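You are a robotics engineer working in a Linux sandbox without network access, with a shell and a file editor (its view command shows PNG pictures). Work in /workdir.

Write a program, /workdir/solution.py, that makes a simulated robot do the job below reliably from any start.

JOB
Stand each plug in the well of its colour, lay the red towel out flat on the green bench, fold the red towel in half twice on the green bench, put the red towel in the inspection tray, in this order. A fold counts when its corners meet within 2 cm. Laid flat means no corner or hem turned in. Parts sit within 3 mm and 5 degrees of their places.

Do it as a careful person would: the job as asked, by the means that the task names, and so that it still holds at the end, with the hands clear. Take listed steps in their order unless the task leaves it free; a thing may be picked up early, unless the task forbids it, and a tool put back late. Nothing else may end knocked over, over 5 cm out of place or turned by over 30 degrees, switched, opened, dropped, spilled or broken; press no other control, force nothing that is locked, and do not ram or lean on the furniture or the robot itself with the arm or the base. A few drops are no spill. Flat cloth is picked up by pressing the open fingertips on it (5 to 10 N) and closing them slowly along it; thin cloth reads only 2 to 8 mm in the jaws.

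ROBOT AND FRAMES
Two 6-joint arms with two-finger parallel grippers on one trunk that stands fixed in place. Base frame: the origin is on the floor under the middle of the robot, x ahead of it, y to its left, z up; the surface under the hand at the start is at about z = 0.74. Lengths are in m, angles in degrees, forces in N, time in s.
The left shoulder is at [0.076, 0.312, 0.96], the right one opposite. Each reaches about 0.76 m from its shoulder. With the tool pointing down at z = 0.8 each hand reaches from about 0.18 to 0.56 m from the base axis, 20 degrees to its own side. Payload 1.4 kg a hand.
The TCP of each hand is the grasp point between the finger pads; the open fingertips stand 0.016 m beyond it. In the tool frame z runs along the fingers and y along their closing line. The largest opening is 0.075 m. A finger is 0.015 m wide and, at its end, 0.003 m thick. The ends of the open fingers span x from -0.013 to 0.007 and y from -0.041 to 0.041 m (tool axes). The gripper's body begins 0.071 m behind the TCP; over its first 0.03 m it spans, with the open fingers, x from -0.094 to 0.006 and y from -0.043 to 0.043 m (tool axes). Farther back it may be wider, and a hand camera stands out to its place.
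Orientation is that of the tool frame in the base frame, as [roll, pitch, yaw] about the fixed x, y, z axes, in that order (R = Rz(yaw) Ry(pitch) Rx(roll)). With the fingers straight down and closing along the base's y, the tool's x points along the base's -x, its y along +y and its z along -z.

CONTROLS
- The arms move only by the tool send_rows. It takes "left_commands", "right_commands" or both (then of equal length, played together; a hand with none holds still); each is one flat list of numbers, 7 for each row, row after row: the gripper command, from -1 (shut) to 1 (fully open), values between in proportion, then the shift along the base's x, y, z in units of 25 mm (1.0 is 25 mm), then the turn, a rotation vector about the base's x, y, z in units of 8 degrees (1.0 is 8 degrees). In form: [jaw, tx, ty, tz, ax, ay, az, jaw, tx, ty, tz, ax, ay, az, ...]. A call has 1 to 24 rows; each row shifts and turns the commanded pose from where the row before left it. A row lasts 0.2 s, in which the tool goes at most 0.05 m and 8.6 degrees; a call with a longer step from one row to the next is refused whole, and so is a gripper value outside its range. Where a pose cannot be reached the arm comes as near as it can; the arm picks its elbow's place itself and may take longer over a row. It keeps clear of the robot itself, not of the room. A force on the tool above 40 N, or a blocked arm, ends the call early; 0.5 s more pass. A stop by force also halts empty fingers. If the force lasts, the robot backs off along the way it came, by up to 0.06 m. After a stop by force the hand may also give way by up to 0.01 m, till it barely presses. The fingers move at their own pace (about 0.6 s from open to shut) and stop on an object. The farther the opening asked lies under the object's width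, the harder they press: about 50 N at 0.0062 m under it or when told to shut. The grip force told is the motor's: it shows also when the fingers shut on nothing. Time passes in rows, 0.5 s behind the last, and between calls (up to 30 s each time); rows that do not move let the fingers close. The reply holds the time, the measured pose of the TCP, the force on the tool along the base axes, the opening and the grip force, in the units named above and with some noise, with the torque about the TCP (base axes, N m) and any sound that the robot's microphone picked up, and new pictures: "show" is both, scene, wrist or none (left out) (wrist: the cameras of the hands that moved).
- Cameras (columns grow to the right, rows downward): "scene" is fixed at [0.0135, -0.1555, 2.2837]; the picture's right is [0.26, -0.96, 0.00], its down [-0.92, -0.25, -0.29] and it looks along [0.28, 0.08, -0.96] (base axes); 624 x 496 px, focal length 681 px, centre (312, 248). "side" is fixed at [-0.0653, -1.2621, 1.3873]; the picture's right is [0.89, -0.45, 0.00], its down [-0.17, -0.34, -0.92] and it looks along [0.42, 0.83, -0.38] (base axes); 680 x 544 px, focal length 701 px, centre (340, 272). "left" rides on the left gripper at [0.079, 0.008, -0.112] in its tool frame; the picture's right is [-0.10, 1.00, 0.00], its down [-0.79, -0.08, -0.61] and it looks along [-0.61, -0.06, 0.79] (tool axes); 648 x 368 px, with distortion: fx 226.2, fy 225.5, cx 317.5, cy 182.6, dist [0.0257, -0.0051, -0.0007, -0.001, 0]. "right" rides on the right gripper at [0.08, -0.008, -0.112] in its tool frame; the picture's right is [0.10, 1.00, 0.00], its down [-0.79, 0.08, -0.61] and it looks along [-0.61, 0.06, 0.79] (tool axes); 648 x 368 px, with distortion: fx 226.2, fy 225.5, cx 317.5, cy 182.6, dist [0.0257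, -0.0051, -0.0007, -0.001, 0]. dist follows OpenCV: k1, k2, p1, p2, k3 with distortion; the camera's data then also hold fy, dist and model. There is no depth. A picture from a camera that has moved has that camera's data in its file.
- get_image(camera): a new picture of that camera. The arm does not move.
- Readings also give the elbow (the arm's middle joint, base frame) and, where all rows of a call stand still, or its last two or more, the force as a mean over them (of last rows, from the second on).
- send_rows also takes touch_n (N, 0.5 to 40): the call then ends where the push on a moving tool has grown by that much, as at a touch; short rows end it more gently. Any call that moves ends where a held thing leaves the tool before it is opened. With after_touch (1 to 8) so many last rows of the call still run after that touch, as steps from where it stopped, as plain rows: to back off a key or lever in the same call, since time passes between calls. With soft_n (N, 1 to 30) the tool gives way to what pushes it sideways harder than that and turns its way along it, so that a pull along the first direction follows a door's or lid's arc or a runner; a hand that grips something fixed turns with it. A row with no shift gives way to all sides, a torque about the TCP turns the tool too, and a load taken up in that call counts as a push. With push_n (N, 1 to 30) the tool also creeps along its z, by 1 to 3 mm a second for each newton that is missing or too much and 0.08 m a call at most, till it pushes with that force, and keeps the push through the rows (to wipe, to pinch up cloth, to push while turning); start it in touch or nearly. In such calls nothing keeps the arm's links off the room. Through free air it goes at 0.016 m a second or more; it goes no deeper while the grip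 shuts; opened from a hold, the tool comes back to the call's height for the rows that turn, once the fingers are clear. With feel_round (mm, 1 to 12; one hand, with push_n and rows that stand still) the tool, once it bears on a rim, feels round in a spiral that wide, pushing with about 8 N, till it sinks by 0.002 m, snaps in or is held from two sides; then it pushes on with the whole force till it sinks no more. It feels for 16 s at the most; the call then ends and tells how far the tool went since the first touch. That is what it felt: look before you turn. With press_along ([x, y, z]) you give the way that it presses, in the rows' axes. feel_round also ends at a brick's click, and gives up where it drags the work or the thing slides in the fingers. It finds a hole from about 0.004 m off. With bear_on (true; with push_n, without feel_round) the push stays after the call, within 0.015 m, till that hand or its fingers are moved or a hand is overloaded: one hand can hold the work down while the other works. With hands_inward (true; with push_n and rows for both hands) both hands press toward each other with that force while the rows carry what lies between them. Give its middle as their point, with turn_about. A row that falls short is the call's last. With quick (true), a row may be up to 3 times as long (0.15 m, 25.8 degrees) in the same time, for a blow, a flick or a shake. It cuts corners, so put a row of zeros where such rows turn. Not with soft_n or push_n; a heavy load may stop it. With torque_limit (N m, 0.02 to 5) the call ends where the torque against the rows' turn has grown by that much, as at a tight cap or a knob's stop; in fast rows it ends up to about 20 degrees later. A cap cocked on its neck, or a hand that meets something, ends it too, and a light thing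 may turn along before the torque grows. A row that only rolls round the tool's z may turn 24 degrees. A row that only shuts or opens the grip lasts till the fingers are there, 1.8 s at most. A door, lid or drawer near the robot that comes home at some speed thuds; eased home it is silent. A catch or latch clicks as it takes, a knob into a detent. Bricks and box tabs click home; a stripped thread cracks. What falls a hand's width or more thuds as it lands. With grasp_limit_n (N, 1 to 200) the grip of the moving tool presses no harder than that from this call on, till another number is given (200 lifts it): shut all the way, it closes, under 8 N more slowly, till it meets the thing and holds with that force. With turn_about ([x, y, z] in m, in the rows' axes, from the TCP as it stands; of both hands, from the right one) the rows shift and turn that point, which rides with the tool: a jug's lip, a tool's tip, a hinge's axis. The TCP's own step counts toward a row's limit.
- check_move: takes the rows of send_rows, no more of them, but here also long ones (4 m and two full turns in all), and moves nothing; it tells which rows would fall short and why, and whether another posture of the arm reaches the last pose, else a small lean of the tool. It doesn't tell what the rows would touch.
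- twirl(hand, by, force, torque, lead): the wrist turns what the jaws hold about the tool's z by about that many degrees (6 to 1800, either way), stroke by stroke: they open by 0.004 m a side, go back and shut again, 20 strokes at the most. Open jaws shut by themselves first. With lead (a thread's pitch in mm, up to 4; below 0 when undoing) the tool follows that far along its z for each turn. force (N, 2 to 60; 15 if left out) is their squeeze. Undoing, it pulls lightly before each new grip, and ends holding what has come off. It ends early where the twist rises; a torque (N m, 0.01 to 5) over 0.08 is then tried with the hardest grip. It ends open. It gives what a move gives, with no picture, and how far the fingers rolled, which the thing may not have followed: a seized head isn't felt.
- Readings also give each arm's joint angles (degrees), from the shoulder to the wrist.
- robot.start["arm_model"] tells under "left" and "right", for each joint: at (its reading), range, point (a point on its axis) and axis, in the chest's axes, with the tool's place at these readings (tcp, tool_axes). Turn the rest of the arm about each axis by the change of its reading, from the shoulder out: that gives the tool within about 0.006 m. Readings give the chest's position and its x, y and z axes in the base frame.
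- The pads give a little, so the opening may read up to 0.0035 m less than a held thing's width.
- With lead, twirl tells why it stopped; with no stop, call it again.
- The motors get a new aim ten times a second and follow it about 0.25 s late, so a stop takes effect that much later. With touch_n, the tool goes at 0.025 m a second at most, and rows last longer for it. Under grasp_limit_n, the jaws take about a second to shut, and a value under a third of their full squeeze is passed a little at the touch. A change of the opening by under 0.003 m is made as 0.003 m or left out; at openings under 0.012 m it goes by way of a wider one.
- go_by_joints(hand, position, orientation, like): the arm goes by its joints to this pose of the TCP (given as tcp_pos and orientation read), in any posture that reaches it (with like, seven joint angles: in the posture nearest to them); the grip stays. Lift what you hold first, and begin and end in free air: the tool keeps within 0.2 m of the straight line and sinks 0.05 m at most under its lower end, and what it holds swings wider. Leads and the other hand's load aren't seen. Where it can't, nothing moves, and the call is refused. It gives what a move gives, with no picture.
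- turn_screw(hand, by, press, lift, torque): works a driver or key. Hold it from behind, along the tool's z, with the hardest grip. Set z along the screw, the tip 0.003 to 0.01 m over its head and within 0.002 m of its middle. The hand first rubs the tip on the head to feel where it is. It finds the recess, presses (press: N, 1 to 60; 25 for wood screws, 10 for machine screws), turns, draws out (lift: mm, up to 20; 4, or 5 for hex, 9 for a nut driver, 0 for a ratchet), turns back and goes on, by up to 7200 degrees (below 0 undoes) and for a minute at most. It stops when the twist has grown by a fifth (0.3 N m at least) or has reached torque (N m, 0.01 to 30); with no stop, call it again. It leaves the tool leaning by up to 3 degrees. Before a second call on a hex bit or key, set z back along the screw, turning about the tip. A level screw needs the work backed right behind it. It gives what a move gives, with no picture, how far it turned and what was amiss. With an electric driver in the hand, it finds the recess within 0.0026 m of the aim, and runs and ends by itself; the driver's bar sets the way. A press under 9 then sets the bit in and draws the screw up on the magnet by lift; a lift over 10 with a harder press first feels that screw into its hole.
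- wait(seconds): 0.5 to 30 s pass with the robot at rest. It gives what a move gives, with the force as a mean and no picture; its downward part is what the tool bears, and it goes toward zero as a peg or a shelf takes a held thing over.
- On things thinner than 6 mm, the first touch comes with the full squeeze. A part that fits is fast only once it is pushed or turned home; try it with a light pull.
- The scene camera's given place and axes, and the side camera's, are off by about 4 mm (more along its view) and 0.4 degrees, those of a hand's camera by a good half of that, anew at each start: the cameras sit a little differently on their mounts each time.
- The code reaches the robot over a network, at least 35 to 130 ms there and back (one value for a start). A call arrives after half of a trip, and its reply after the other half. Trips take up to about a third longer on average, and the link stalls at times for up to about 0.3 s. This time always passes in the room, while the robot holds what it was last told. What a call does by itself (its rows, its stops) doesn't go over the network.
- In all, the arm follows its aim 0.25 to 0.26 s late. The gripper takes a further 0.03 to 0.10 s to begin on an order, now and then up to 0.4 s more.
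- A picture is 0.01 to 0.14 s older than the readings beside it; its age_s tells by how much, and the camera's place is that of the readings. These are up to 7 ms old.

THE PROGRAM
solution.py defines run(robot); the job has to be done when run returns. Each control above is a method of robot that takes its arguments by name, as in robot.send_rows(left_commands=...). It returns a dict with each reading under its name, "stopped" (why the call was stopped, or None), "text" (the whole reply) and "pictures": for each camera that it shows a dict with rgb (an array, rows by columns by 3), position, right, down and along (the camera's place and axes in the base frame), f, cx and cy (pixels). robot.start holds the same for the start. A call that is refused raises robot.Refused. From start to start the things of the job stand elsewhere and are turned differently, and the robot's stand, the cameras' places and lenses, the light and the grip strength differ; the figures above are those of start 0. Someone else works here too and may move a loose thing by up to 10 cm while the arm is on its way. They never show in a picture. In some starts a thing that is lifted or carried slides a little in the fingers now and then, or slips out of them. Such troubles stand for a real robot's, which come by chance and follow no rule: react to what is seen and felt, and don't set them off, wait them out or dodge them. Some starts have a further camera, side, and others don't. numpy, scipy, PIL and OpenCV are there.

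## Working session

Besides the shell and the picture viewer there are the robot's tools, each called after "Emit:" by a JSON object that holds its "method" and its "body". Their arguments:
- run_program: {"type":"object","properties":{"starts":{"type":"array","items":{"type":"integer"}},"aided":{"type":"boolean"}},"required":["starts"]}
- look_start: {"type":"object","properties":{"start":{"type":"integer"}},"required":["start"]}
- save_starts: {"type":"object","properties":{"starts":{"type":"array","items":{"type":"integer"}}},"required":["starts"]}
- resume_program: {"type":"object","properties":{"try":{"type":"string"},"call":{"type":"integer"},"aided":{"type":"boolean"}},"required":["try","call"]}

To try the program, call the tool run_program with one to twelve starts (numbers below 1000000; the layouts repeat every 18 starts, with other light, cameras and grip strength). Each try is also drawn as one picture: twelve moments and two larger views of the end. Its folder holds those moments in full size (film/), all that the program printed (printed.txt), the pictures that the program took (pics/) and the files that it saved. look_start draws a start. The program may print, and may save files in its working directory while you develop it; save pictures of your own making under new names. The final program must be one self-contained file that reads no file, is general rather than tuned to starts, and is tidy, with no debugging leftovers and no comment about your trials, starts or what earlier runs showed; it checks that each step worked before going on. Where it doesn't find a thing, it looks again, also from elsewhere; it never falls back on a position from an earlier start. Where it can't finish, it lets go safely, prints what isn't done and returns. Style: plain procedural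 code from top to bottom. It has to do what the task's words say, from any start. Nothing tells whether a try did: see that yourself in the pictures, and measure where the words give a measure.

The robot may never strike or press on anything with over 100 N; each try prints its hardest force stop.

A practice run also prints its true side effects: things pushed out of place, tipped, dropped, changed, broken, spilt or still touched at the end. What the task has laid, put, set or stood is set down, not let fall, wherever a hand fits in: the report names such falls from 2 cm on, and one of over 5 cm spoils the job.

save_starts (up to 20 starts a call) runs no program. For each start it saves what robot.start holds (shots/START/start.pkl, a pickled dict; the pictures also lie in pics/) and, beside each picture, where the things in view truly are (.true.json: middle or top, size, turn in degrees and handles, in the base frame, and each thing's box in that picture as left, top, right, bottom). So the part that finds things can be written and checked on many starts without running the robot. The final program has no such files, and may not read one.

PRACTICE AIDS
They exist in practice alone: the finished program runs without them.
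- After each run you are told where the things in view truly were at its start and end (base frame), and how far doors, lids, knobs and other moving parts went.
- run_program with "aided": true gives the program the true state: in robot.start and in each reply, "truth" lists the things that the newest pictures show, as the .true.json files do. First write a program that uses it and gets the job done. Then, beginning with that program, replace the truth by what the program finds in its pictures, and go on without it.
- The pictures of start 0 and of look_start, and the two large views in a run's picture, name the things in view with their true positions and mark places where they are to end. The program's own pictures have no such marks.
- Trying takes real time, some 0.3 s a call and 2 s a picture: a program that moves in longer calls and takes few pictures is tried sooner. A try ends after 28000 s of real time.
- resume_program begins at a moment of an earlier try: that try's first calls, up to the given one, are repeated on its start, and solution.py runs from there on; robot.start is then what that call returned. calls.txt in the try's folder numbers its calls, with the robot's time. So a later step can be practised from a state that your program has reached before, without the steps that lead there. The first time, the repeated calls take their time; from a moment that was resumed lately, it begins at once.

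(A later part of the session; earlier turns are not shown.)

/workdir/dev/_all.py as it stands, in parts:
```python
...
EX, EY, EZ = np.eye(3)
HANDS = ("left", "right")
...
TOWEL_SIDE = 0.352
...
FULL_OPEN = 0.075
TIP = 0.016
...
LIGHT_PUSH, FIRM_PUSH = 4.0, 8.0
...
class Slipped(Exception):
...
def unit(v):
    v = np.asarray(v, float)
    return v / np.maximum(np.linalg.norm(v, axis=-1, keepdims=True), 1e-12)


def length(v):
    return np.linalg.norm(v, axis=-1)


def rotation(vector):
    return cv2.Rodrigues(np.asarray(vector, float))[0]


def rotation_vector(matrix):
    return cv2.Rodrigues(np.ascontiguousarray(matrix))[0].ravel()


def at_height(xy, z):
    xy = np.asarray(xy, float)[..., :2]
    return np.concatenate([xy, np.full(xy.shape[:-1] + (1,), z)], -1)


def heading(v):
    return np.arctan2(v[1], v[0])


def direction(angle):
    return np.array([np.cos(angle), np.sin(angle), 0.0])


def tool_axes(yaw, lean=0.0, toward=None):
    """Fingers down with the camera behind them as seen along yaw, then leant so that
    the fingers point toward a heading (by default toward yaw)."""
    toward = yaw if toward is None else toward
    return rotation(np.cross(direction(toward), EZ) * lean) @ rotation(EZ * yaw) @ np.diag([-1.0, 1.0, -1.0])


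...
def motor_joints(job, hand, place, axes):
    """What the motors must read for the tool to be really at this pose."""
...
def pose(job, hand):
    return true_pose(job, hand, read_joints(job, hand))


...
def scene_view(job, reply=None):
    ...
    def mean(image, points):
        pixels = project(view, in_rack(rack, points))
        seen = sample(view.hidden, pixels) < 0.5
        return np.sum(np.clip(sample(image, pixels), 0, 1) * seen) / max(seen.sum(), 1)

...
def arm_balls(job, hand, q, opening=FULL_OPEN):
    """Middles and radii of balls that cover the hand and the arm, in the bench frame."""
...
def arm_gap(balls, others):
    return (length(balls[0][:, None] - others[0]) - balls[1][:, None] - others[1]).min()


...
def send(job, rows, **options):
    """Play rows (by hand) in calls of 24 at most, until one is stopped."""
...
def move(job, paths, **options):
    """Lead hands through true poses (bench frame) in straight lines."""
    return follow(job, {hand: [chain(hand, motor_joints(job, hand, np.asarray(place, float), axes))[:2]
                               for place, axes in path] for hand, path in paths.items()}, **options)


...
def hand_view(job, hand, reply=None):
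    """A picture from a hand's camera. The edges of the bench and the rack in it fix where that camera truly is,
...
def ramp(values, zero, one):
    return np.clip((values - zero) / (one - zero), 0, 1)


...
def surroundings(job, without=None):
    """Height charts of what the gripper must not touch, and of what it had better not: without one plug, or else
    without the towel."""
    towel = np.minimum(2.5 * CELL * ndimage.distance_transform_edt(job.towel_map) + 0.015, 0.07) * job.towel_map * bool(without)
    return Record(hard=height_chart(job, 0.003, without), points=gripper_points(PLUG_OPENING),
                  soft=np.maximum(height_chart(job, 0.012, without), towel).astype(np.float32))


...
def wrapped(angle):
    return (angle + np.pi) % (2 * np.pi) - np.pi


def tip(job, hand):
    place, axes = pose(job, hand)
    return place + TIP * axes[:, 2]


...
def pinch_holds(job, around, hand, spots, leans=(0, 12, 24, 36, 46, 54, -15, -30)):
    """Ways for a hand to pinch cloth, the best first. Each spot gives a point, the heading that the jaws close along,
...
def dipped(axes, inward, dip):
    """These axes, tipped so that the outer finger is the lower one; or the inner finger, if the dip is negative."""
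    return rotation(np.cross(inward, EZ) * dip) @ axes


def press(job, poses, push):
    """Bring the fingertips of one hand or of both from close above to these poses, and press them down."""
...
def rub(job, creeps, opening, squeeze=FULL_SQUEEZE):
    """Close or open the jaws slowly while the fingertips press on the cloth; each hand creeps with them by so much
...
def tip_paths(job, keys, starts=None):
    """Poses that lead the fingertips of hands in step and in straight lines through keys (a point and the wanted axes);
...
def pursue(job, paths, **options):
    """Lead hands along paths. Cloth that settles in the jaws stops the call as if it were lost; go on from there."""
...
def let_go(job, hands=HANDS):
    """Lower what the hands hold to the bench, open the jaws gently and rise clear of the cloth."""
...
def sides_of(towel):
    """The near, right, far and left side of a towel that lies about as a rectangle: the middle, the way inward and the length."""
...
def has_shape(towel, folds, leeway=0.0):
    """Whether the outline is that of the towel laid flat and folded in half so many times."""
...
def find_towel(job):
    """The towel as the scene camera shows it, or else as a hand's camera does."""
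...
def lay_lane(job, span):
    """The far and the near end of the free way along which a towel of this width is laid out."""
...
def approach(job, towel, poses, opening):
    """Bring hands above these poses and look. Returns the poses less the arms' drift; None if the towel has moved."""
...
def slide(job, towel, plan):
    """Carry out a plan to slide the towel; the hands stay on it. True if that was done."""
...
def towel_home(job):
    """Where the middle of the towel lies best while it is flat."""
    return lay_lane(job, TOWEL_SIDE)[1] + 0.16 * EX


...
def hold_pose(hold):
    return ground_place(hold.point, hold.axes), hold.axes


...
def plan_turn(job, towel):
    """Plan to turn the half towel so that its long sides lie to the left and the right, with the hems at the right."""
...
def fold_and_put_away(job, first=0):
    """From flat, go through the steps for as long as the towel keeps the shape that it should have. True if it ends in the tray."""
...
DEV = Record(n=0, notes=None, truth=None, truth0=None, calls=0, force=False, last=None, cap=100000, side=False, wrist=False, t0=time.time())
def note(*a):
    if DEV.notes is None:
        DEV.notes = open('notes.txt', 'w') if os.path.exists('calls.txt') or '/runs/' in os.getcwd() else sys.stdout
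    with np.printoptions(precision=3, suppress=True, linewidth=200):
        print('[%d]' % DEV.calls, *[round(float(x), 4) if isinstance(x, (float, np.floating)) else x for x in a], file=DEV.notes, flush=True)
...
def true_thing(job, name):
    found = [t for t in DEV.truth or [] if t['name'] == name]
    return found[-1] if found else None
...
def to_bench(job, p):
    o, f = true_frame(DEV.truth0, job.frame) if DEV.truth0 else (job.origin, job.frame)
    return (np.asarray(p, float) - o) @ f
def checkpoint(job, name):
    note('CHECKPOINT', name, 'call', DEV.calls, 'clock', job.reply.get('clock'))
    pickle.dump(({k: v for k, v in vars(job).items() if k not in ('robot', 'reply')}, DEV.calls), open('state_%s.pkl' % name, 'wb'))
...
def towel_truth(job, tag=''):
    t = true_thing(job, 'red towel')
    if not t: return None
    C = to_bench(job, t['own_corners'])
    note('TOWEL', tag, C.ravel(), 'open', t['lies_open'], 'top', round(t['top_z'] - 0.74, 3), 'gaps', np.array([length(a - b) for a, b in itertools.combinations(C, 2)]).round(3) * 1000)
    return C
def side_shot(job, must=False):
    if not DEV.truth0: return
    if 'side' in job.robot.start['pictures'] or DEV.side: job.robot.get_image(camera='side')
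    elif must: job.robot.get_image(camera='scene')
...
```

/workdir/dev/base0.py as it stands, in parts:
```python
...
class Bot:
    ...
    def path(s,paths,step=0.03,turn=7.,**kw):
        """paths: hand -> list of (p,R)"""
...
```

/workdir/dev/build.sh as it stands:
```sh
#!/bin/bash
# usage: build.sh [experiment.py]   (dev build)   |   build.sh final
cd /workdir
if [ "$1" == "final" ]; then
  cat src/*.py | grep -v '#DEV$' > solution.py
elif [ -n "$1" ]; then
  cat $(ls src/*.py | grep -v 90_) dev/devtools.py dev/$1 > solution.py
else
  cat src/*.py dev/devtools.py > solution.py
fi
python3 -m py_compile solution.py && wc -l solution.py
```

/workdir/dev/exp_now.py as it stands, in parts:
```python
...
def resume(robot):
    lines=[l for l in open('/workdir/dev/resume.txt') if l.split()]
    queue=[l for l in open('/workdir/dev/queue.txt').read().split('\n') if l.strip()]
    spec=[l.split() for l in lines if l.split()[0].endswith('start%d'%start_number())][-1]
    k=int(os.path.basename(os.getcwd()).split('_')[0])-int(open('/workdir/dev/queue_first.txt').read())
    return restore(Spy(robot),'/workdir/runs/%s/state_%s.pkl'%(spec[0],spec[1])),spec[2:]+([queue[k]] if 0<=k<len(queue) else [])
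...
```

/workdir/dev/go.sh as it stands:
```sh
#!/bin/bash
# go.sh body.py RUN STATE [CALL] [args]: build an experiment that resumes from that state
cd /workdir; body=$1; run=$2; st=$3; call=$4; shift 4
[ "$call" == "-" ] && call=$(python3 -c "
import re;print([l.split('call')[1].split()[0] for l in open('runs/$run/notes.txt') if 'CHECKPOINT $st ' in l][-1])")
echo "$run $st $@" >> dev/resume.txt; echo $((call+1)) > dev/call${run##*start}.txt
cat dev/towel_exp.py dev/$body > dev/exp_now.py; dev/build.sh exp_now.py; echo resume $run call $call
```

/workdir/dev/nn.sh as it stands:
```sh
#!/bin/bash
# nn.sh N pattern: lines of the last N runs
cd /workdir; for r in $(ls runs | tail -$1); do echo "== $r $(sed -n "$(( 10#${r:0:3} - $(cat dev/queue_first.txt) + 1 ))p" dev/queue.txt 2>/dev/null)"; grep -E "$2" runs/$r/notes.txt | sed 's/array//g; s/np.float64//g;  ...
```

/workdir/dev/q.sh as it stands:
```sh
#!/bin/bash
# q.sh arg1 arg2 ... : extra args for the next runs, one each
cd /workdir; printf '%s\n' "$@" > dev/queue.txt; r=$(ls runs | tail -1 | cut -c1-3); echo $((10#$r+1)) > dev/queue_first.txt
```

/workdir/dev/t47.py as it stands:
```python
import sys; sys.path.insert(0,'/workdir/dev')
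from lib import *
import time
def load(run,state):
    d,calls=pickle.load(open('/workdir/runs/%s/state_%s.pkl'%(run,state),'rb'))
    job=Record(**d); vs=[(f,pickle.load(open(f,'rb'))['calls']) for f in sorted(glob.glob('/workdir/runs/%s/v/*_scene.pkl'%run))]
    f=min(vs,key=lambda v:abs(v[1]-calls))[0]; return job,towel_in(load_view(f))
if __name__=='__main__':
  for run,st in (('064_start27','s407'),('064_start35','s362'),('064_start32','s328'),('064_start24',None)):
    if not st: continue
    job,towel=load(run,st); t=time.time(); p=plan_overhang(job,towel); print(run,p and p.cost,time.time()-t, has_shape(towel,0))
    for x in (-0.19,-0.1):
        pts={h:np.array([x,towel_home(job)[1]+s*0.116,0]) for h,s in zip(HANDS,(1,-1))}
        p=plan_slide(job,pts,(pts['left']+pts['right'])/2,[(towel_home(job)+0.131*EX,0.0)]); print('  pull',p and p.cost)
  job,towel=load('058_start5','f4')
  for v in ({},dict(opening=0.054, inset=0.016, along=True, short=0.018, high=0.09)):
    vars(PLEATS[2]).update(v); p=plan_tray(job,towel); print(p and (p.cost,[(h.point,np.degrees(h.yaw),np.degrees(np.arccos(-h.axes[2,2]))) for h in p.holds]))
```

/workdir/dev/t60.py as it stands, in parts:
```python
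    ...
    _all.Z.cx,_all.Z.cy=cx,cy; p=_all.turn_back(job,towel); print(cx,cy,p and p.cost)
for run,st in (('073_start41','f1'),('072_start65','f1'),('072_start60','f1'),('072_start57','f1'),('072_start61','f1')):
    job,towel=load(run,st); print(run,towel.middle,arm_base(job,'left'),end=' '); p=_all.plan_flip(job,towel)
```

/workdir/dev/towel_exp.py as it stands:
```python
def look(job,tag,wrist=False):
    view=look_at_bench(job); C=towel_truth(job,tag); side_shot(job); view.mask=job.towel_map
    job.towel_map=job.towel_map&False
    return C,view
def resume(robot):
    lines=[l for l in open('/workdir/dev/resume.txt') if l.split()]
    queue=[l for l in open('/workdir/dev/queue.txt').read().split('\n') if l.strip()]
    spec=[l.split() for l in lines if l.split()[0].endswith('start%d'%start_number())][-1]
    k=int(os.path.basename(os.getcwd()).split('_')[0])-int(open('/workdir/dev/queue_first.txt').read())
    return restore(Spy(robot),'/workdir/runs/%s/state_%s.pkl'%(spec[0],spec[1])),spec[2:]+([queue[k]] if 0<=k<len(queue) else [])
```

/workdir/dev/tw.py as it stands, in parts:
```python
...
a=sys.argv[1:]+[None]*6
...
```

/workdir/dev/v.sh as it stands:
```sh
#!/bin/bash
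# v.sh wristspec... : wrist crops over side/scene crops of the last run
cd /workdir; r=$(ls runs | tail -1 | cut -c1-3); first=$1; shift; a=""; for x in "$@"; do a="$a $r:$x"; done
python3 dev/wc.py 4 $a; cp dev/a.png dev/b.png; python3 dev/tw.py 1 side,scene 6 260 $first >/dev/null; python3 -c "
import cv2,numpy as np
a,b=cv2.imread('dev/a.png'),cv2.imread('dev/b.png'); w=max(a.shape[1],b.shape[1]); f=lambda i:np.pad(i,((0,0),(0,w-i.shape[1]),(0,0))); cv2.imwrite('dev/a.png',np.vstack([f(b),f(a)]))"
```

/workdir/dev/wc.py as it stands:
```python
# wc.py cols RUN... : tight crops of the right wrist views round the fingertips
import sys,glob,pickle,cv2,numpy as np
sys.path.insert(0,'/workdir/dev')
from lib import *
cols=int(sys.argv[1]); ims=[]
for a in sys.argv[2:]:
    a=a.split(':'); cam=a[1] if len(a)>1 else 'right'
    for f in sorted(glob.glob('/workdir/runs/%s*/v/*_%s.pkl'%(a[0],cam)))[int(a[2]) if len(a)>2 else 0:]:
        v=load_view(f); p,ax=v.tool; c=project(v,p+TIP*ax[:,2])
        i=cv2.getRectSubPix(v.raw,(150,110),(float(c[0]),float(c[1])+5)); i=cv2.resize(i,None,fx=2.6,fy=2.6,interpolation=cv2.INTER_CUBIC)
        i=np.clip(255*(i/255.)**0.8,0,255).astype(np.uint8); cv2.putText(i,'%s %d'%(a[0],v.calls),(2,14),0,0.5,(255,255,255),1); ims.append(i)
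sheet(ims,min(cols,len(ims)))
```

```bash
cd /workdir; for r in 042_start5 043_start5 052_start5; do grep -vE "view|wrong" runs/$r/notes.txt | sed 's/array//g; s/np.float64//g; s/  */ /g; s/0\.\([0-9][0-9][0-9]\)/.\1/g' | cut -c1-170; python3 dev/tw.py $r side,scene,left,right 10 190 >/dev/null; cp dev/a.png dev/c_$r.png; done; python3 -c "
import cv2,numpy as np,glob
ims=[cv2.imread(f) for f in sorted(glob.glob('dev/c_0*.png'))]; w=max(i.shape[1] for i in ims); cv2.imwrite('dev/a.png',np.vstack([np.pad(i,((0,0),(0,w-i.shape[1]),(0,0))) for i in ims]))"; rm dev/c_0*.png
```

```text
[422] plan 5.2394 [(([-.175, .262, 0. ]), -1, ([ 0., 0., -1.])), (([-0.18, 0.11, 0. ]), -1, ([ 0.5 , -0.01 , -.866]))]
[439] shut left [-.179 .246 .019] F [3.5, -0.4, 8.5] w .002 34.8 
[439] shut right [-.175 .131 .017] F [-1.9, -1.6, 7.4] w .0022 35.0 
[440] TOWEL shut [ .007 .099 .005 .007 .107 .001 -0.34 0.1 .001 -.332 .092 .001] open 0.46 top .016 gaps [ 9. 347. 339. 347. 339. 11.]
[422] plan 5.2394 [(([-.175, .262, 0. ]), -1, ([ 0., 0., -1.])), (([-0.18, 0.11, 0. ]), -1, ([ 0.5 , -0.01 , -.866]))]
[436] shut left [-.179 .247 .019] F [-1.7, 3.8, 7.0] w .002 34.9 
[436] shut right [-.175 .129 .017] F [-0.8, -0.8, 6.4] w .0022 35.0 
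[437] TOWEL shut [ .007 .098 .005 .007 .106 .001 -.341 .101 .001 -.332 .093 .001] open 0.46 top .017 gaps [ 9. 348. 339. 348. 339. 12.]
[442] hang left [-.323 .254 .214] F [1.3, -0.1, -0.2] w .002 35.0 
[442] hang right [-.313 .121 .213] F [1.5, 1.1, 0.7] w .0022 35.0 
[443] TOWEL hang [-.271 0.09 .053 -.255 .262 .001 -.357 0.28 -.016 -.326 0.11 .069] open 0.19 top .212 gaps [180. 220. 61. 105. 181. 193.]
[445] TOWEL laid [-.213 .094 .001 -.189 .265 .001 -.332 .283 .001 -.233 .122 .001] open 0.34 top .032 gaps [173. 223. 34. 144. 150. 189.]
[448] TOWEL end [-.211 .094 .001 -.188 .265 .001 -.333 .283 .001 -.232 .121 .001] open 0.35 top .039 gaps [173. 225. 34. 146. 151. 191.]
[422] plan 8.8894 [(([-.176, .254, 0. ]), 88, ([-.015, -0.5 , -.866])), (([-.181, .122, 0. ]), 88, ([ .015, 0.5 , -.866]))]
[436] TOWEL pressed [ .004 .093 .006 .005 .101 .001 -0.35 .109 .001 -.346 .103 .001] open 0.49 top .015 gaps [ 9. 354. 350. 355. 351. 7.]
[437] shut left [-.175 .245 .019] F [0.8, 3.1, 9.8] w .0345 0.1 
[437] shut right [-.179 .123 .018] F [-2.7, -2.1, 9.5] w .0347 0.9 
[438] TOWEL w36 [-.008 .091 .006 -.007 .099 .001 -.335 .106 .001 -.331 0.1 .001] open 0.46 top .022 gaps [ 9. 327. 323. 328. 324. 7.]
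[439] shut left [-.175 .243 .019] F [0.8, 2.5, 10.5] w .0165 2.0 
[439] shut right [-.178 .125 .017] F [-1.8, -1.0, 9.2] w .0163 1.6 
[440] TOWEL w18 [-.017 .089 .006 -.016 .097 .001 -.324 .105 .001 -0.32 .099 .001] open 0.42 top .028 gaps [ 9. 307. 303. 308. 304. 7.]
[441] shut left [-.174 .242 .019] F [1.3, 1.0, 8.6] w .0094 6.3 
[441] shut right [-.176 .125 .018] F [-0.9, -1.2, 7.2] w .0088 4.9 
[442] TOWEL w10 [-.018 .088 .006 -.015 .097 .001 -.322 .105 .001 -.317 0.1 .001] open 0.42 top .028 gaps [ 11. 305. 299. 307. 302. 7.]
[445] STOP stopped in row 2 (left hand): the held thing left the tool; the commanded pose is now the measured one
[445] shut left [-.172 .239 .022] F [0.8, -0.5, 1.9] w .0058 0.3 stopped in row 2
[445] shut right [-.174 .128 .019] F [-2.1, -1.4, 1.3] w .0054 1.2 stopped in row 2
[446] TOWEL w5 [-.018 .089 .006 -.016 .098 .001 -.321 .103 .001 -.316 .098 .001] open 0.42 top .031 gaps [ 10. 303. 298. 305. 300. 7.]
[449] TOWEL shut [-.018 .089 .006 -.016 .098 .001 -.321 .103 .001 -.316 .098 .001] open 0.42 top .029 gaps [ 10. 303. 298. 305. 300. 7.]
[453] hang left [-.308 .244 0.19 ] F [1.5, -0.8, 0.6] w .0044 1.2 
[453] hang right [-.315 .129 .191] F [1.7, 0.4, 0.3] w .0054 1.1 
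[454] TOWEL hang [-.298 .092 .021 -.308 .107 .013 -.319 .107 .025 -.323 .112 .034] open 0.08 top .194 gaps [20. 26. 35. 16. 26. 11.]
[457] TOWEL laid [-.201 .088 .001 -.215 .105 .001 -.211 .097 .002 -.207 .099 .005] open 0.23 top .034 gaps [22. 13. 13. 9. 11. 5.]
[460] TOWEL end [-.185 .088 .001 -.199 .105 .001 -.195 .097 .002 -0.19 .099 .005] open 0.25 top .029 gaps [22. 13. 13. 9. 12. 6.]
```

View /workdir/dev/a.png

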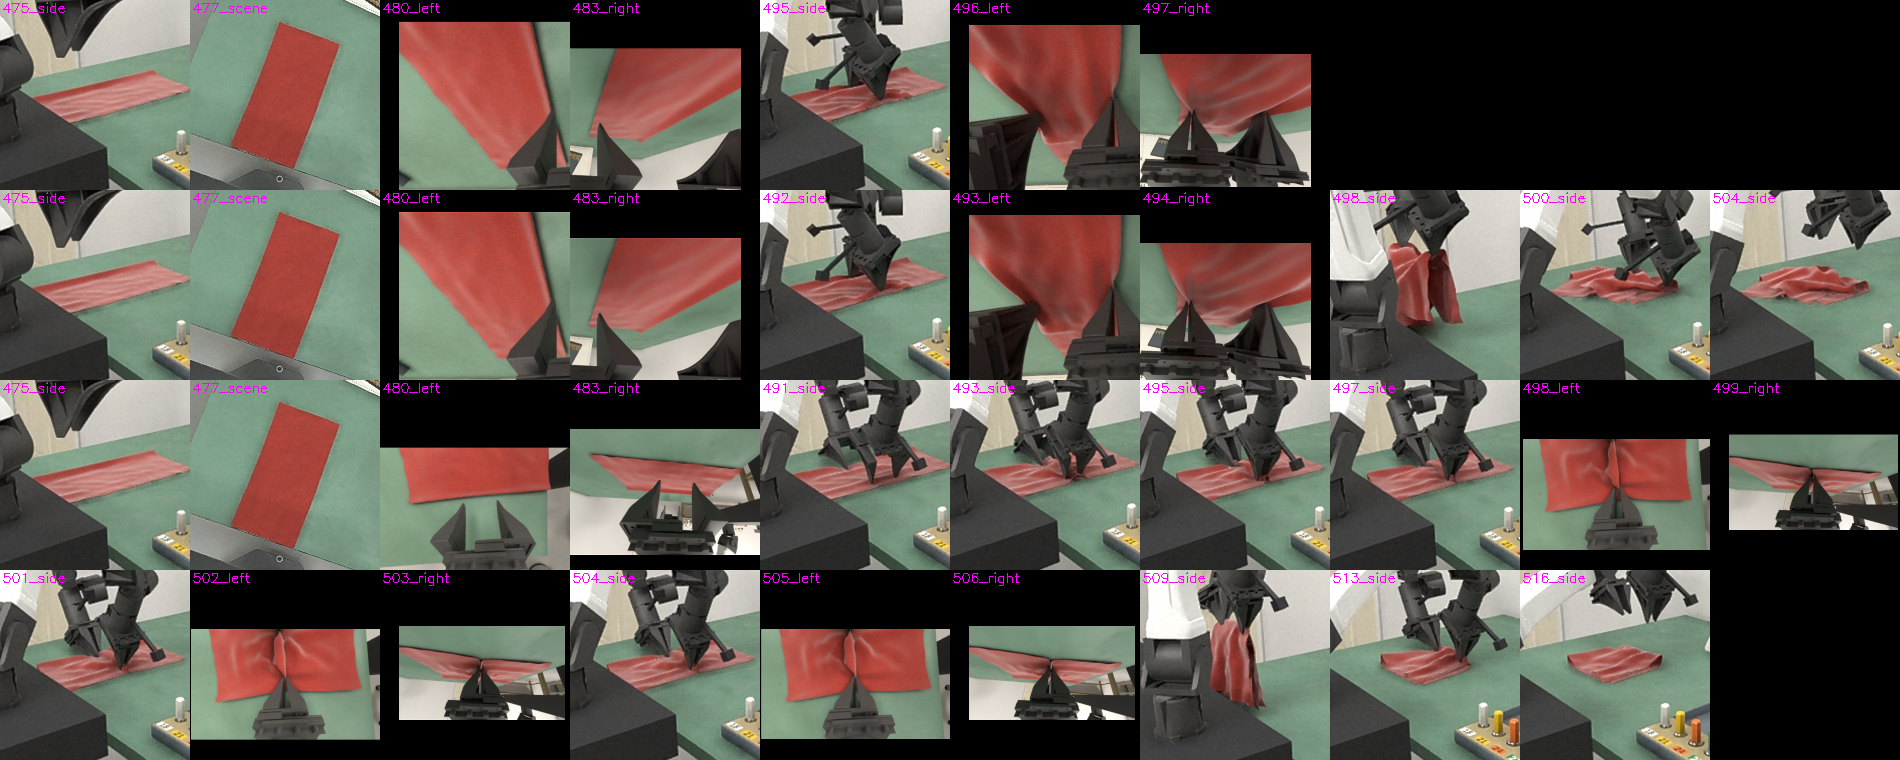

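```bash
cd /workdir; cat > dev/t21_body.py <<'E'
Z=Record(opening=0.050, depth=0.036, inset=0.016, squeeze=25, dip=0.05, creep=0.5, tilt=0, low=0.012, ahead=0.0, wide=0.05, tray=False, rows=3, shots=True, hem_lean=0, slack=0.003, out=25,
         graze=0.06, sink=0.02, slope=1.1, turn_z=0.135, truth=True, turn=False, x0=None, back=0.5, hem='right', mid_z=0.62)
def end_holds(job,around,hand,corner,way,side,leans):
    pin=corner+Z.depth*way+Z.inset*side
    spot=Record(point=pin-Z.opening/2*way,closing=heading(way),opening=Z.opening,cost=0.0,pin=pin,side=side)
    return [Record(**{**vars(h),'axes':dipped(h.axes,way,Z.dip),'lean':lean}) for lean in leans for h in pinch_holds(job,around,hand,[spot],[lean])]
def pair_keys(holds,stops,span):
    keys={}
    for h,s in zip(holds,(1,-1)):
        axes=tool_axes(np.round(h.yaw/(np.pi/2))*np.pi/2,np.radians(Z.out),-s*np.pi/2)
        keys[h.hand]=[(np.asarray(stop)+s*span/2*EY,axes) for stop in stops]
    return keys
def plan_zlay(job,towel):
    around=surroundings(job); near,right,far,left=sides_of(towel); way=near.inward; across=np.cross(EZ,way)
    choices=[end_holds(job,around,hand,near.tip+s*near.span/2*across,way,-s*across,(Z.hem_lean,) if hand==Z.hem else (22,30,38,46,-15,-30)) for hand,s in zip(HANDS,(1,-1))]
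    hang=TOWEL_SIDE-Z.depth; x0=Z.x0 or lay_lane(job,TOWEL_SIDE)[1][0]+0.015; y=near.tip[1]; plans=[]
    stops=[[x0,y,0.12],[x0,y,hang+0.025],[x0,y,hang+0.003],[x0+Z.graze,y,hang-Z.sink],[x0+Z.graze+(hang-Z.sink-Z.turn_z)*Z.slope,y,Z.turn_z]]
    for holds in itertools.product(*choices):
        gap=arm_gap(*[arm_balls(job,h.hand,motor_joints(job,h.hand,*hold_pose(h)),h.opening) for h in holds])
        span=length(holds[0].pin-holds[1].pin)-Z.slack
        keys=pair_keys(holds,stops,span)
        for h in holds: keys[h.hand].insert(0,(at_height(h.pin,0.04),h.axes))
        if gap>0.006: plans.append(Record(cost=sum(h.cost for h in holds)+4*ramp(gap,0.025,0.006),gap=gap,holds=holds,span=span,keys=keys,starts={h.hand:hold_pose(h) for h in holds}))
    for plan in sorted(plans,key=lambda p:p.cost)[:8]:
        plan.paths=tip_paths(job,plan.keys,plan.starts)
        if plan.paths:
            note('PLAN',plan.cost,plan.gap,[(h.point,round(np.degrees(wrapped(h.yaw))),h.lean) for h in plan.holds],[plan.paths[h][-1][1][:,2] for h in HANDS])
            return plan
    note('NOPLAN',len(plans),[len(c) for c in choices])
def shot(job,tag,hand=None):
    if Z.shots:
        if hand: hand_view(job,hand)
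        side_shot(job,True); towel_truth(job,tag)
    note('  at',[(tip(job,h),job.reply[h+'_grip_width']) for h in HANDS])
def zlay(job,towel):
    plan=plan_zlay(job,towel); h=Z.hem
    poses = approach(job, towel, plan.starts, Z.opening)
    creeps = {hold.hand: Z.creep * direction(hold.closing) for hold in plan.holds}
    press(job, poses, FIRM_PUSH); rub(job, creeps, 0.0, Z.squeeze)
    shot(job,'pinch',h); checkpoint(job,'p')
    heights=np.array([p[2]+TIP*a[2,2] for p,a in plan.paths[h]]); top=np.argmax(heights)+1
    pursue(job,{k:p[:top] for k,p in plan.paths.items()},speed=0.10,rest=5); shot(job,'hang',h)
    pursue(job,{k:p[top:] for k,p in plan.paths.items()},speed=0.08,rest=1); scene_view(job); shot(job,'half',h)
    C=to_bench(job,true_thing(job,'red towel')['own_corners']); low=C[np.argsort(C[:,2])[:2]].mean(0)
    s=1 if h=='right' else -1
    end=np.array([low[0]+Z.depth-Z.ahead,low[1]+s*(Z.inset+Z.slack/2+plan.span/2),0.0]); here=np.mean([tip(job,k) for k in HANDS],0)
    stops=[at_height(here+share*(end-here),z) for share,z in ((0.5,Z.mid_z*here[2]+0.01),(0.92,Z.low+0.016),(1,Z.low))]
    paths=tip_paths(job,pair_keys(plan.holds,stops,plan.span)); note('END',end)
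    pursue(job,paths,speed=0.08,rest=1)
    for _ in range(2): move(job,{k:p[-1:] for k,p in paths.items()},speed=0.06,rest=1)
    shot(job,'laid',h)
    steps=np.linspace(0,Z.wide,Z.rows+1)[1:]
    for k in HANDS: job.arms[k].opening=Z.wide
    send(job,{k:[[2*w/FULL_OPEN-1,*job.frame@(-EX*Z.back*Z.wide/Z.rows)/0.025,0,0,0] for w in steps] for k in HANDS}); shot(job,'opened',h)
    ends={k:pose(job,k) for k in HANDS}
    move(job,{k:[(p+up*EZ,a) for up in (0.01,0.07)] for k,(p,a) in ends.items()},speed=0.06); shot(job,'risen',h)
def run(robot):
    job,args=resume(robot)
    DEV.force=True
    for a in args:
        if "=" in a: exec(a,globals())
    note('Z',vars(Z))
    if Z.turn: towel=find_towel(job); slide(job,towel,plan_turn(job,towel)); let_go(job)
    towel=find_towel(job); has_shape(towel,1); checkpoint(job,'h'); zlay(job,towel); let_go(job)
    towel=find_towel(job); has_shape(towel,2); checkpoint(job,'q')
    if Z.tray: note('RESULT',fold_and_put_away(job,4))
E
cat > dev/t63.py <<'E'
import sys; sys.path.insert(0,'/workdir/dev')
from t47 import *
import _all
src=open('/workdir/dev/t21_body.py').read()
exec(src[:src.index('def run')],vars(_all)); Z=_all.Z
for a in sys.argv[1:]: exec(a)
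for run,st in (('082_start41','h'),('072_start65','f2'),('072_start60','f2'),('072_start57','f2'),('072_start61','f2')):
    job,towel=load(run,st); job.towel_map=job.towel_map&False
    if st=='f2':
        d=(towel_home(job)+0.008*EX-towel.middle)
        towel.outline=towel.outline+d; towel.points=towel.points+d; towel.middle=towel.middle+d
    print(run,towel.middle,end=' '); _all.plan_zlay(job,towel)
E
python3 dev/t63.py 2>&1 | sed 's/array//g; s/np.float64//g; s/np.int64//g; s/  */ /g; s/0\.\([0-9][0-9][0-9]\)/.\1/g'| cut -c1-250
```

```text
082_start41 [-.145 .176 0. ] [0] PLAN 9.5612 .0162 [(([-.313, .244, 0. ]), -89, 46), (([-0.31 , .104, 0. ]), 91, 0)] [([ .111, -.478, -.871]), ([ .056, 0.45 , -.891])]
072_start65 [-.147 .062 0. ] [0] PLAN 8.1799 .023 [(([-.314, .128, 0. ]), -89, 46), (([-.311, -.014, 0. ]), 91, 0)] [([ .114, -.472, -.874]), ([ .109, .482, -.869])]
072_start60 [-.132 .073 0. ] [0] NOPLAN 0 [0, 0]
072_start57 [-.147 .061 0. ] [0] PLAN 7.767 .0259 [(([-.307, .116, 0. ]), -84, 46), (([-.292, -.023, 0. ]), 96, 0)] [([ 0. , -.423, -.906]), ([ 0. , .423, -.906])]
072_start61 [-.147 .061 0. ] [0] PLAN 16.07 .0105 [(([-.313, .116, 0. ]), -84, 46), (([-.299, -.025, 0. ]), 96, 0)] [([ .063, -0.43 , -0.9 ]), ([ .226, .611, -.759])]
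```

```bash
cd /workdir; dev/go.sh t21_body.py 082_start41 h 234 ""; dev/q.sh ""
```

```text
2616 solution.py
resume 082_start41 call 234
```

Emit:
{"method": "resume_program", "body": {"try": "082_start41", "call": 234, "aided": true}}

```text
start 41: the program ran to its end; ended at 488 s after 46 calls; force stops 0; side effects: kt white on the floor; kt yellow on the floor; kt orange on the floor; kt green on the floor; kt blue on the floor; kt black on the floor; picture: runs/083_start41/film.png
truly, at the start (base frame, m): white setting plug middle [0.359, 0.187, 0.768], turned -33.0 degrees; yellow setting plug middle [0.316, 0.2, 0.768], turned -112.0 degrees; orange setting plug middle [0.542, 0.149, 0.768], turned 27.0 degrees; green setting plug middle [0.463, 0.13, 0.768], turned -95.0 degrees; blue setting plug middle [0.477, 0.247, 0.768], turned -91.0 degrees; black setting plug middle [0.356, 0.131, 0.768], turned -125.0 degrees; red towel middle [0.462, -0.087, 0.76], its own corners [[0.484, -0.096, 0.741], [0.523, -0.2, 0.755], [0.392, -0.033, 0.741], [0.467, 0.024, 0.741]], 21% lying open; green bench top [0.598, -0.18, 0.74], turned -90.0 degrees; inspection tray top [0.497, -0.47, 0.744], turned -90.0 degrees; inspection tray middle [0.458, -0.47, 0.752], turned -90.0 degrees
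truly, at the end (base frame, m): yellow setting plug middle [0.302, 0.302, 0.01], turned 57.0 degrees; red towel middle [0.392, -0.012, 0.745], its own corners [[0.288, -0.093, 0.741], [0.327, -0.112, 0.744], [0.328, -0.097, 0.756], [0.323, -0.094, 0.747]], 29% lying open; green bench top [0.598, -0.18, 0.74], turned -90.0 degrees; inspection tray top [0.497, -0.47, 0.744], turned -90.0 degrees; inspection tray middle [0.458, -0.47, 0.752], turned -90.0 degrees
```

```bash
cd /workdir; dev/nn.sh 1 "PLAN|TOWEL|pinched|SHAPE| at |CHECKP|END|STOP"; dev/v.sh 2 right:1
```

```text
== 083_start41 
[236] TOWEL look [ .031 .093 .001 .029 .088 .001 -.323 .088 .001 -.318 .086 .001] open 0.5 top 0.01 gaps [ 5. 354. 349. 352. 347. 5.]
[237] SHAPE 1 .497 [172.003 175.285 35.646 358.142] 5.5125
[237] CHECKPOINT h call 237 clock 428.5
[237] PLAN 9.5704 .0162 [(([-.313, .244, 0. ]), -89, 46), (([-0.31 , .104, 0. ]), 91, 0)] [([ .111, -.478, -.871]), ([ .056, 0.45 , -.891])]
[250] STOP stopped in row 3 (left hand): the force on the tool changed by as much as was asked; the commanded pose now li
[252] pinched left [-.284 .243 .018] F [-1.9, 0.6, 6.9] w .0062 17.5 [-.283 .231 .007]
[252] pinched right [-.284 .098 .017] F [-1.3, -0.3, 8.7] w .0074 9.4 [-.283 .097 .001]
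[254] TOWEL pinch [ 0.03 .092 .001 .027 .087 .001 -.285 .094 .017 -.285 .087 .011] open 0.46 top .025 gaps [ 6. 315. 315. 312. 312. 9.]
[254] at [(([-.283, .231, .007]), .0062), (([-.283, .097, .001]), .0074)]
[254] CHECKPOINT p call 254 clock 452.1
[258] TOWEL hang [-.308 .067 0.03 -.307 .057 .051 -.301 .105 .348 -.302 .102 0.34 ] open 0.06 top .362 gaps [ 23. 320. 312. 301. 293. 9.]
[258] at [(([-.302, .244, .335]), .0047), (([-0.3 , .115, .337]), .0034)]
[263] TOWEL half [-.287 .074 .001 -.249 .056 .004 -.066 .099 .148 -.066 .095 0.14 ] open 0.33 top 0.16 gaps [ 42. 267. 262. 237. 231. 9.]
[263] at [(([-.065, .242, .134]), .0047), (([-.064, .107, .137]), .0034)]
[263] END [-.232 .151 0. ]
[268] TOWEL laid [-.296 .075 .001 -0.26 .055 .004 -.233 .075 .023 -.234 .072 .016] open 0.27 top .035 gaps [41. 67. 64. 39. 33. 8.]
[268] at [(([-.232, .219, .012]), .0047), (([-.232, .084, .012]), .0034)]
[271] TOWEL opened [-0.31 .087 .001 -.271 .068 .004 -0.27 .083 .016 -.275 .087 .007] open 0.28 top .024 gaps [43. 43. 36. 19. 20. 11.]
[271] at [(([-.261, .232, .008]), .0505), (([-.262, .071, 0.01 ]), .0505)]
[274] TOWEL risen [-0.31 .087 .001 -.271 .068 .004 -0.27 .083 .016 -.275 .086 .007] open 0.29 top .024 gaps [43. 43. 36. 19. 19. 11.]
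[274] at [(([-.263, .233, .078]), .0505), (([-.262, .071, 0.08 ]), .0505)]
[279] TOWEL look [-0.31 .087 .001 -.271 .068 .004 -0.27 .083 .016 -.275 .086 .007] open 0.29 top .024 gaps [43. 43. 36. 19. 19. 11.]
[280] SHAPE 2 .273 [175.009 176.275 186.036 202.502] 13.5706
[280] CHECKPOINT q call 280 clock 487.2
```

View /workdir/dev/a.png

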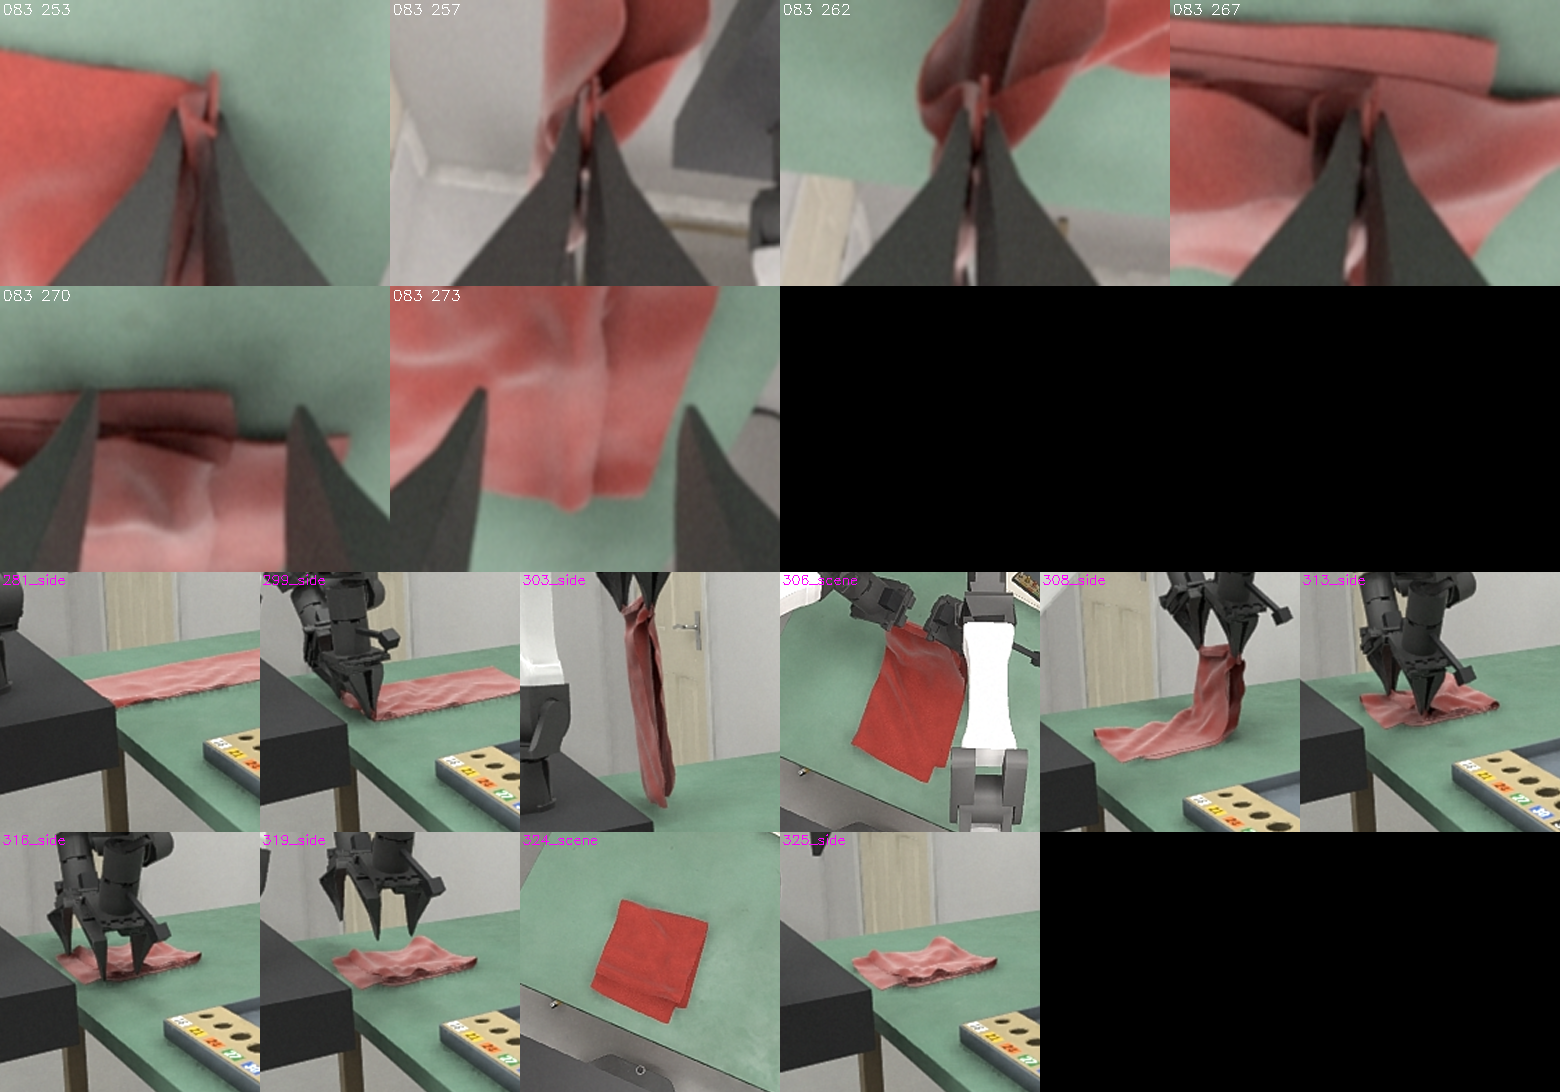

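```bash
cd /workdir; cat > dev/t22_body.py <<'E'
Z=Record(opening=0.050, depth=0.036, inset=0.016, squeeze=25, dip=0.05, creep=0.5, tilt=0, low=0.014, ahead=0.0, wide=0.04, tray=False, rows=2, shots=True, hem_lean=0, slack=0.003, out=30,
         turn=False, hem='right', top=0.10, stroke=0.045, hover=0.009, back=0.0, fold_leans=(22,30,38,46,-15,-30))
def end_holds(job,around,hand,corner,goal,side,leans):
    way=unit(goal-corner); pin=corner+Z.depth*way+Z.inset*side
    spot=Record(point=pin-Z.opening/2*way,closing=heading(way),opening=Z.opening,cost=0.0,pin=pin,side=side,end=goal-(Z.depth-Z.ahead)*way+(Z.inset+Z.slack/2)*side)
    holds=[Record(**{**vars(h),'axes':dipped(h.axes,way,Z.dip),'lean':lean}) for lean in leans for h in pinch_holds(job,around,hand,[spot],[lean])]
    for h in holds:
        land=rotation(np.cross(EZ,way)*np.radians(Z.tilt))@tool_axes(h.yaw,np.radians(Z.out),heading(side))
        h.keys=[(at_height(pin+share*(h.end-pin),z),rotation(rotation_vector(land@h.axes.T)*t)@h.axes) for share,z,t in ((0.02,0.03,0),(0.2,0.8*Z.top,0.4),(0.5,Z.top,0.7),(0.8,0.7*Z.top,1),(0.96,Z.low+0.015,1),(1,Z.low,1))]
    return holds
def plan_flip(job,towel):
    around=surroundings(job); near,right,far,left=sides_of(towel); across=np.cross(EZ,near.inward)
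    choices=[end_holds(job,around,hand,near.tip+s*near.span/2*across,far.tip+s*far.span/2*np.cross(far.inward,EZ),-s*across,(Z.hem_lean,) if hand==Z.hem else Z.fold_leans) for hand,s in zip(HANDS,(1,-1))]
    plans=[]
    for holds in itertools.product(*choices):
        gap=arm_gap(*[arm_balls(job,h.hand,motor_joints(job,h.hand,*hold_pose(h)),h.opening) for h in holds])
        if gap>0.006: plans.append(Record(cost=sum(h.cost for h in holds)+4*ramp(gap,0.025,0.006),gap=gap,holds=holds,way=near.inward,keys={h.hand:h.keys for h in holds},starts={h.hand:hold_pose(h) for h in holds}))
    for plan in sorted(plans,key=lambda p:p.cost)[:8]:
        plan.paths=tip_paths(job,plan.keys,plan.starts)
        if plan.paths:
            note('PLAN',plan.cost,plan.gap,[(h.point,round(np.degrees(wrapped(h.yaw))),h.lean,h.end) for h in plan.holds],[plan.paths[h][-1][1][:,2] for h in HANDS])
            return plan
    note('NOPLAN',len(plans),[len(c) for c in choices])
def shot(job,tag,hand=None):
    if Z.shots:
        if hand: hand_view(job,hand)
        side_shot(job,True); towel_truth(job,tag)
    note('  at',[(tip(job,h),job.reply[h+'_grip_width']) for h in HANDS])
def flip(job,towel):
    plan=plan_flip(job,towel); h=Z.hem
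    poses = approach(job, towel, plan.starts, Z.opening)
    creeps = {hold.hand: Z.creep * direction(hold.closing) for hold in plan.holds}
    press(job, poses, FIRM_PUSH); rub(job, creeps, 0.0, Z.squeeze)
    shot(job,'pinch',h); n=len(plan.paths[h])
    pursue(job,{k:p[:n//2] for k,p in plan.paths.items()},speed=0.10,rest=1); side_shot(job,True); towel_truth(job,'top')
    pursue(job,{k:p[n//2:-1] for k,p in plan.paths.items()},speed=0.10,rest=1)
    for _ in range(2): move(job,{k:p[-1:] for k,p in plan.paths.items()},speed=0.06,rest=1)
    shot(job,'laid',h); job.plan=plan; checkpoint(job,'l'); release(job,plan)
def release(job,plan):
    h=Z.hem; steps=np.linspace(0,Z.wide,Z.rows+1)[1:]
    for k in HANDS: job.arms[k].opening=Z.wide
    send(job,{k:[[2*w/FULL_OPEN-1,*job.frame@(plan.way*Z.back*Z.wide/Z.rows)/0.025,0,0,0] for w in steps] for k in HANDS}); shot(job,'opened',h)
    if Z.stroke:
        ends={k:pose(job,k) for k in HANDS}
        move(job,{k:[(p+(Z.hover-tip(job,k)[2])*EZ+d*plan.way,a) for d in (0,Z.stroke)] for k,(p,a) in ends.items()},speed=0.05); shot(job,'stroked',h)
    ends={k:pose(job,k) for k in HANDS}
    move(job,{k:[(p+up*EZ,a) for up in (0.01,0.07)] for k,(p,a) in ends.items()},speed=0.06); shot(job,'risen',h)
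def run(robot):
    job,args=resume(robot)
    DEV.force=True
    for a in args:
        if "=" in a: exec(a,globals())
    note('Z',vars(Z))
    if Z.turn: towel=find_towel(job); slide(job,towel,plan_turn(job,towel)); let_go(job)
    if 'landed' in args: release(job,job.plan)
    else: towel=find_towel(job); has_shape(towel,1); checkpoint(job,'h'); flip(job,towel)
    let_go(job); towel=find_towel(job); has_shape(towel,2); checkpoint(job,'q')
    if Z.tray: note('RESULT',fold_and_put_away(job,4))
E
sed -i 's/t21_body/t22_body/; s/plan_zlay/plan_flip/' dev/t63.py; python3 dev/t63.py 2>&1 | sed 's/array//g; s/np.float64//g; s/np.int64//g; s/  */ /g; s/0\.\([0-9][0-9][0-9]\)/.\1/g'| cut -c1-250; dev/go.sh t22_body.py 082_start41 h 234 ""; dev/q.sh ""
```

```text
082_start41 [-.145 .176 0. ] [0] PLAN 9.4842 .0166 [(([-.313, .244, 0. ]), -89, 46, ([-.002, .248, 0. ])), (([-0.31 , .104, 0. ]), 91, 0, ([-.007, .108, 0. ]))] [([ .172, -.569, -.804]), ([ .097, .548, -.831])]
072_start65 [-.147 .062 0. ] [0] PLAN 8.2883 .0225 [(([-.314, .128, 0. ]), -88, 46, ([-.008, .136, 0. ])), (([-.311, -.014, 0. ]), 92, 0, ([-.004, -.003, 0. ]))] [([ .176, -0.56 , -0.81 ]), ([ .146, .579, -.802])]
072_start60 [-.132 .073 0. ] [0] NOPLAN 0 [0, 0]
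072_start57 [-.147 .061 0. ] [0] PLAN 7.709 .0267 [(([-.307, .116, 0. ]), -85, 46, ([-.023, .141, 0. ])), (([-.292, -.024, 0. ]), 95, 0, ([-.014, .005, 0. ]))] [([ .055, -.497, -.866]), ([-.003, .527, -0.85 ])]
072_start61 [-.147 .061 0. ] [0] PLAN 16.1538 .0101 [(([-.313, .116, 0. ]), -85, 46, ([-.019, 0.14 , 0. ])), (([-.299, -.025, 0. ]), 96, 0, ([-.003, .007, 0. ]))] [([ .168, -.505, -.846]), ([ .278, .758, -0.59 ])]
2608 solution.py
resume 082_start41 call 234
```

Emit:
{"method": "resume_program", "body": {"try": "082_start41", "call": 234, "aided": true}}

```text
start 41: the program ran to its end; ended at 479 s after 42 calls; force stops 0; side effects: kt white on the floor; kt yellow on the floor; kt orange on the floor; kt green on the floor; kt blue on the floor; kt black on the floor; picture: runs/084_start41/film.png
truly, at the start (base frame, m): white setting plug middle [0.359, 0.187, 0.768], turned -33.0 degrees; yellow setting plug middle [0.316, 0.2, 0.768], turned -112.0 degrees; orange setting plug middle [0.542, 0.149, 0.768], turned 27.0 degrees; green setting plug middle [0.463, 0.13, 0.768], turned -95.0 degrees; blue setting plug middle [0.477, 0.247, 0.768], turned -91.0 degrees; black setting plug middle [0.356, 0.131, 0.768], turned -125.0 degrees; red towel middle [0.462, -0.087, 0.76], its own corners [[0.484, -0.096, 0.741], [0.523, -0.2, 0.755], [0.392, -0.033, 0.741], [0.467, 0.024, 0.741]], 21% lying open; green bench top [0.598, -0.18, 0.74], turned -90.0 degrees; inspection tray top [0.497, -0.47, 0.744], turned -90.0 degrees; inspection tray middle [0.458, -0.47, 0.752], turned -90.0 degrees
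truly, at the end (base frame, m): yellow setting plug middle [0.302, 0.302, 0.01], turned 57.0 degrees; red towel middle [0.57, -0.002, 0.745], its own corners [[0.633, -0.1, 0.741], [0.627, -0.106, 0.741], [0.641, -0.09, 0.765], [0.621, -0.087, 0.75]], 26% lying open; green bench top [0.598, -0.18, 0.74], turned -90.0 degrees; inspection tray top [0.497, -0.47, 0.744], turned -90.0 degrees; inspection tray middle [0.458, -0.47, 0.752], turned -90.0 degrees
```

```bash
cd /workdir; dev/nn.sh 1 "PLAN|TOWEL|pinched|SHAPE| at |CHECKP|END|STOP"; dev/v.sh 2 right:1
```

```text
== 084_start41 
[236] TOWEL look [ .031 .093 .001 .029 .088 .001 -.323 .088 .001 -.318 .086 .001] open 0.5 top 0.01 gaps [ 5. 354. 349. 352. 347. 5.]
[237] SHAPE 1 .496 [172.111 175.144 35.744 357.987] 5.4771
[237] CHECKPOINT h call 237 clock 428.5
[237] PLAN 9.4729 .0166 [(([-.313, .244, 0. ]), -89, 46, ([-.002, .248, 0. ])), (([-0.31 , .104, 0. ]), 91, 0, ([-.006, .108, 0. ]))] [([ .172, -.569, -.804]), ([ .097, .
[249] STOP stopped in row 3 (left hand): the force on the tool changed by as much as was asked; the commanded pose now li
[251] pinched left [-.285 .243 .018] F [0.4, 0.5, 6.4] w .0043 47.3 [-.284 .231 .007]
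[251] pinched right [-.285 .098 .017] F [-2.4, -1.7, 8.3] w .0028 37.3 [-.284 .098 .001]
[253] TOWEL pinch [ .028 .091 .001 .025 .085 .001 -.285 .083 .005 -.285 .087 .004] open 0.46 top .025 gaps [ 7. 313. 313. 310. 310. 4.]
[253] at [(([-.284, .231, .007]), .0043), (([-.284, .097, .001]), .0028)]
[255] TOWEL top [ .022 .088 .001 .016 .082 .001 -.147 .102 .095 -.147 .106 .096] open 0.32 top .124 gaps [ 8. 194. 195. 189. 190. 4.]
[260] TOWEL laid [ .026 .088 .001 0.02 .081 .001 -.007 .098 .008 -.007 .102 0.01 ] open 0.26 top .039 gaps [ 9. 35. 37. 33. 35. 4.]
[260] at [(([-.002, .246, .016]), .005), (([-.005, .109, .014]), .0028)]
[260] CHECKPOINT l call 260 clock 460.2
[263] TOWEL opened [ .026 .085 .001 0.02 .079 .001 -.008 .106 .029 .003 0.1 .022] open 0.26 top .034 gaps [ 8. 49. 35. 48. 34. 14.]
[263] at [(([-.003, .245, .014]), 0.04), (([-.005, .101, .012]), .0397)]
[266] TOWEL stroked [.035 0.08 .001 .029 .074 .001 .007 .104 .027 .016 .096 .023] open 0.26 top .032 gaps [ 8. 45. 33. 45. 34. 13.]
[266] at [(([.037, .255, 0.01 ]), 0.04), (([.011, .095, .009]), .0397)]
[269] TOWEL risen [.035 0.08 .001 .029 .074 .001 .043 0.09 .025 .023 .093 0.01 ] open 0.26 top .025 gaps [ 8. 27. 20. 32. 22. 25.]
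[269] at [(([.027, .262, .072]), 0.04), (([.008, .093, .072]), .0397)]
[275] TOWEL look [.035 0.08 .001 .029 .074 .001 .043 0.09 .025 .023 .093 0.01 ] open 0.26 top .025 gaps [ 8. 27. 20. 32. 22. 25.]
[276] SHAPE 2 .248 [169.161 169.547 183.338 183.783] 18.7037
[276] CHECKPOINT q call 276 clock 479.0
```

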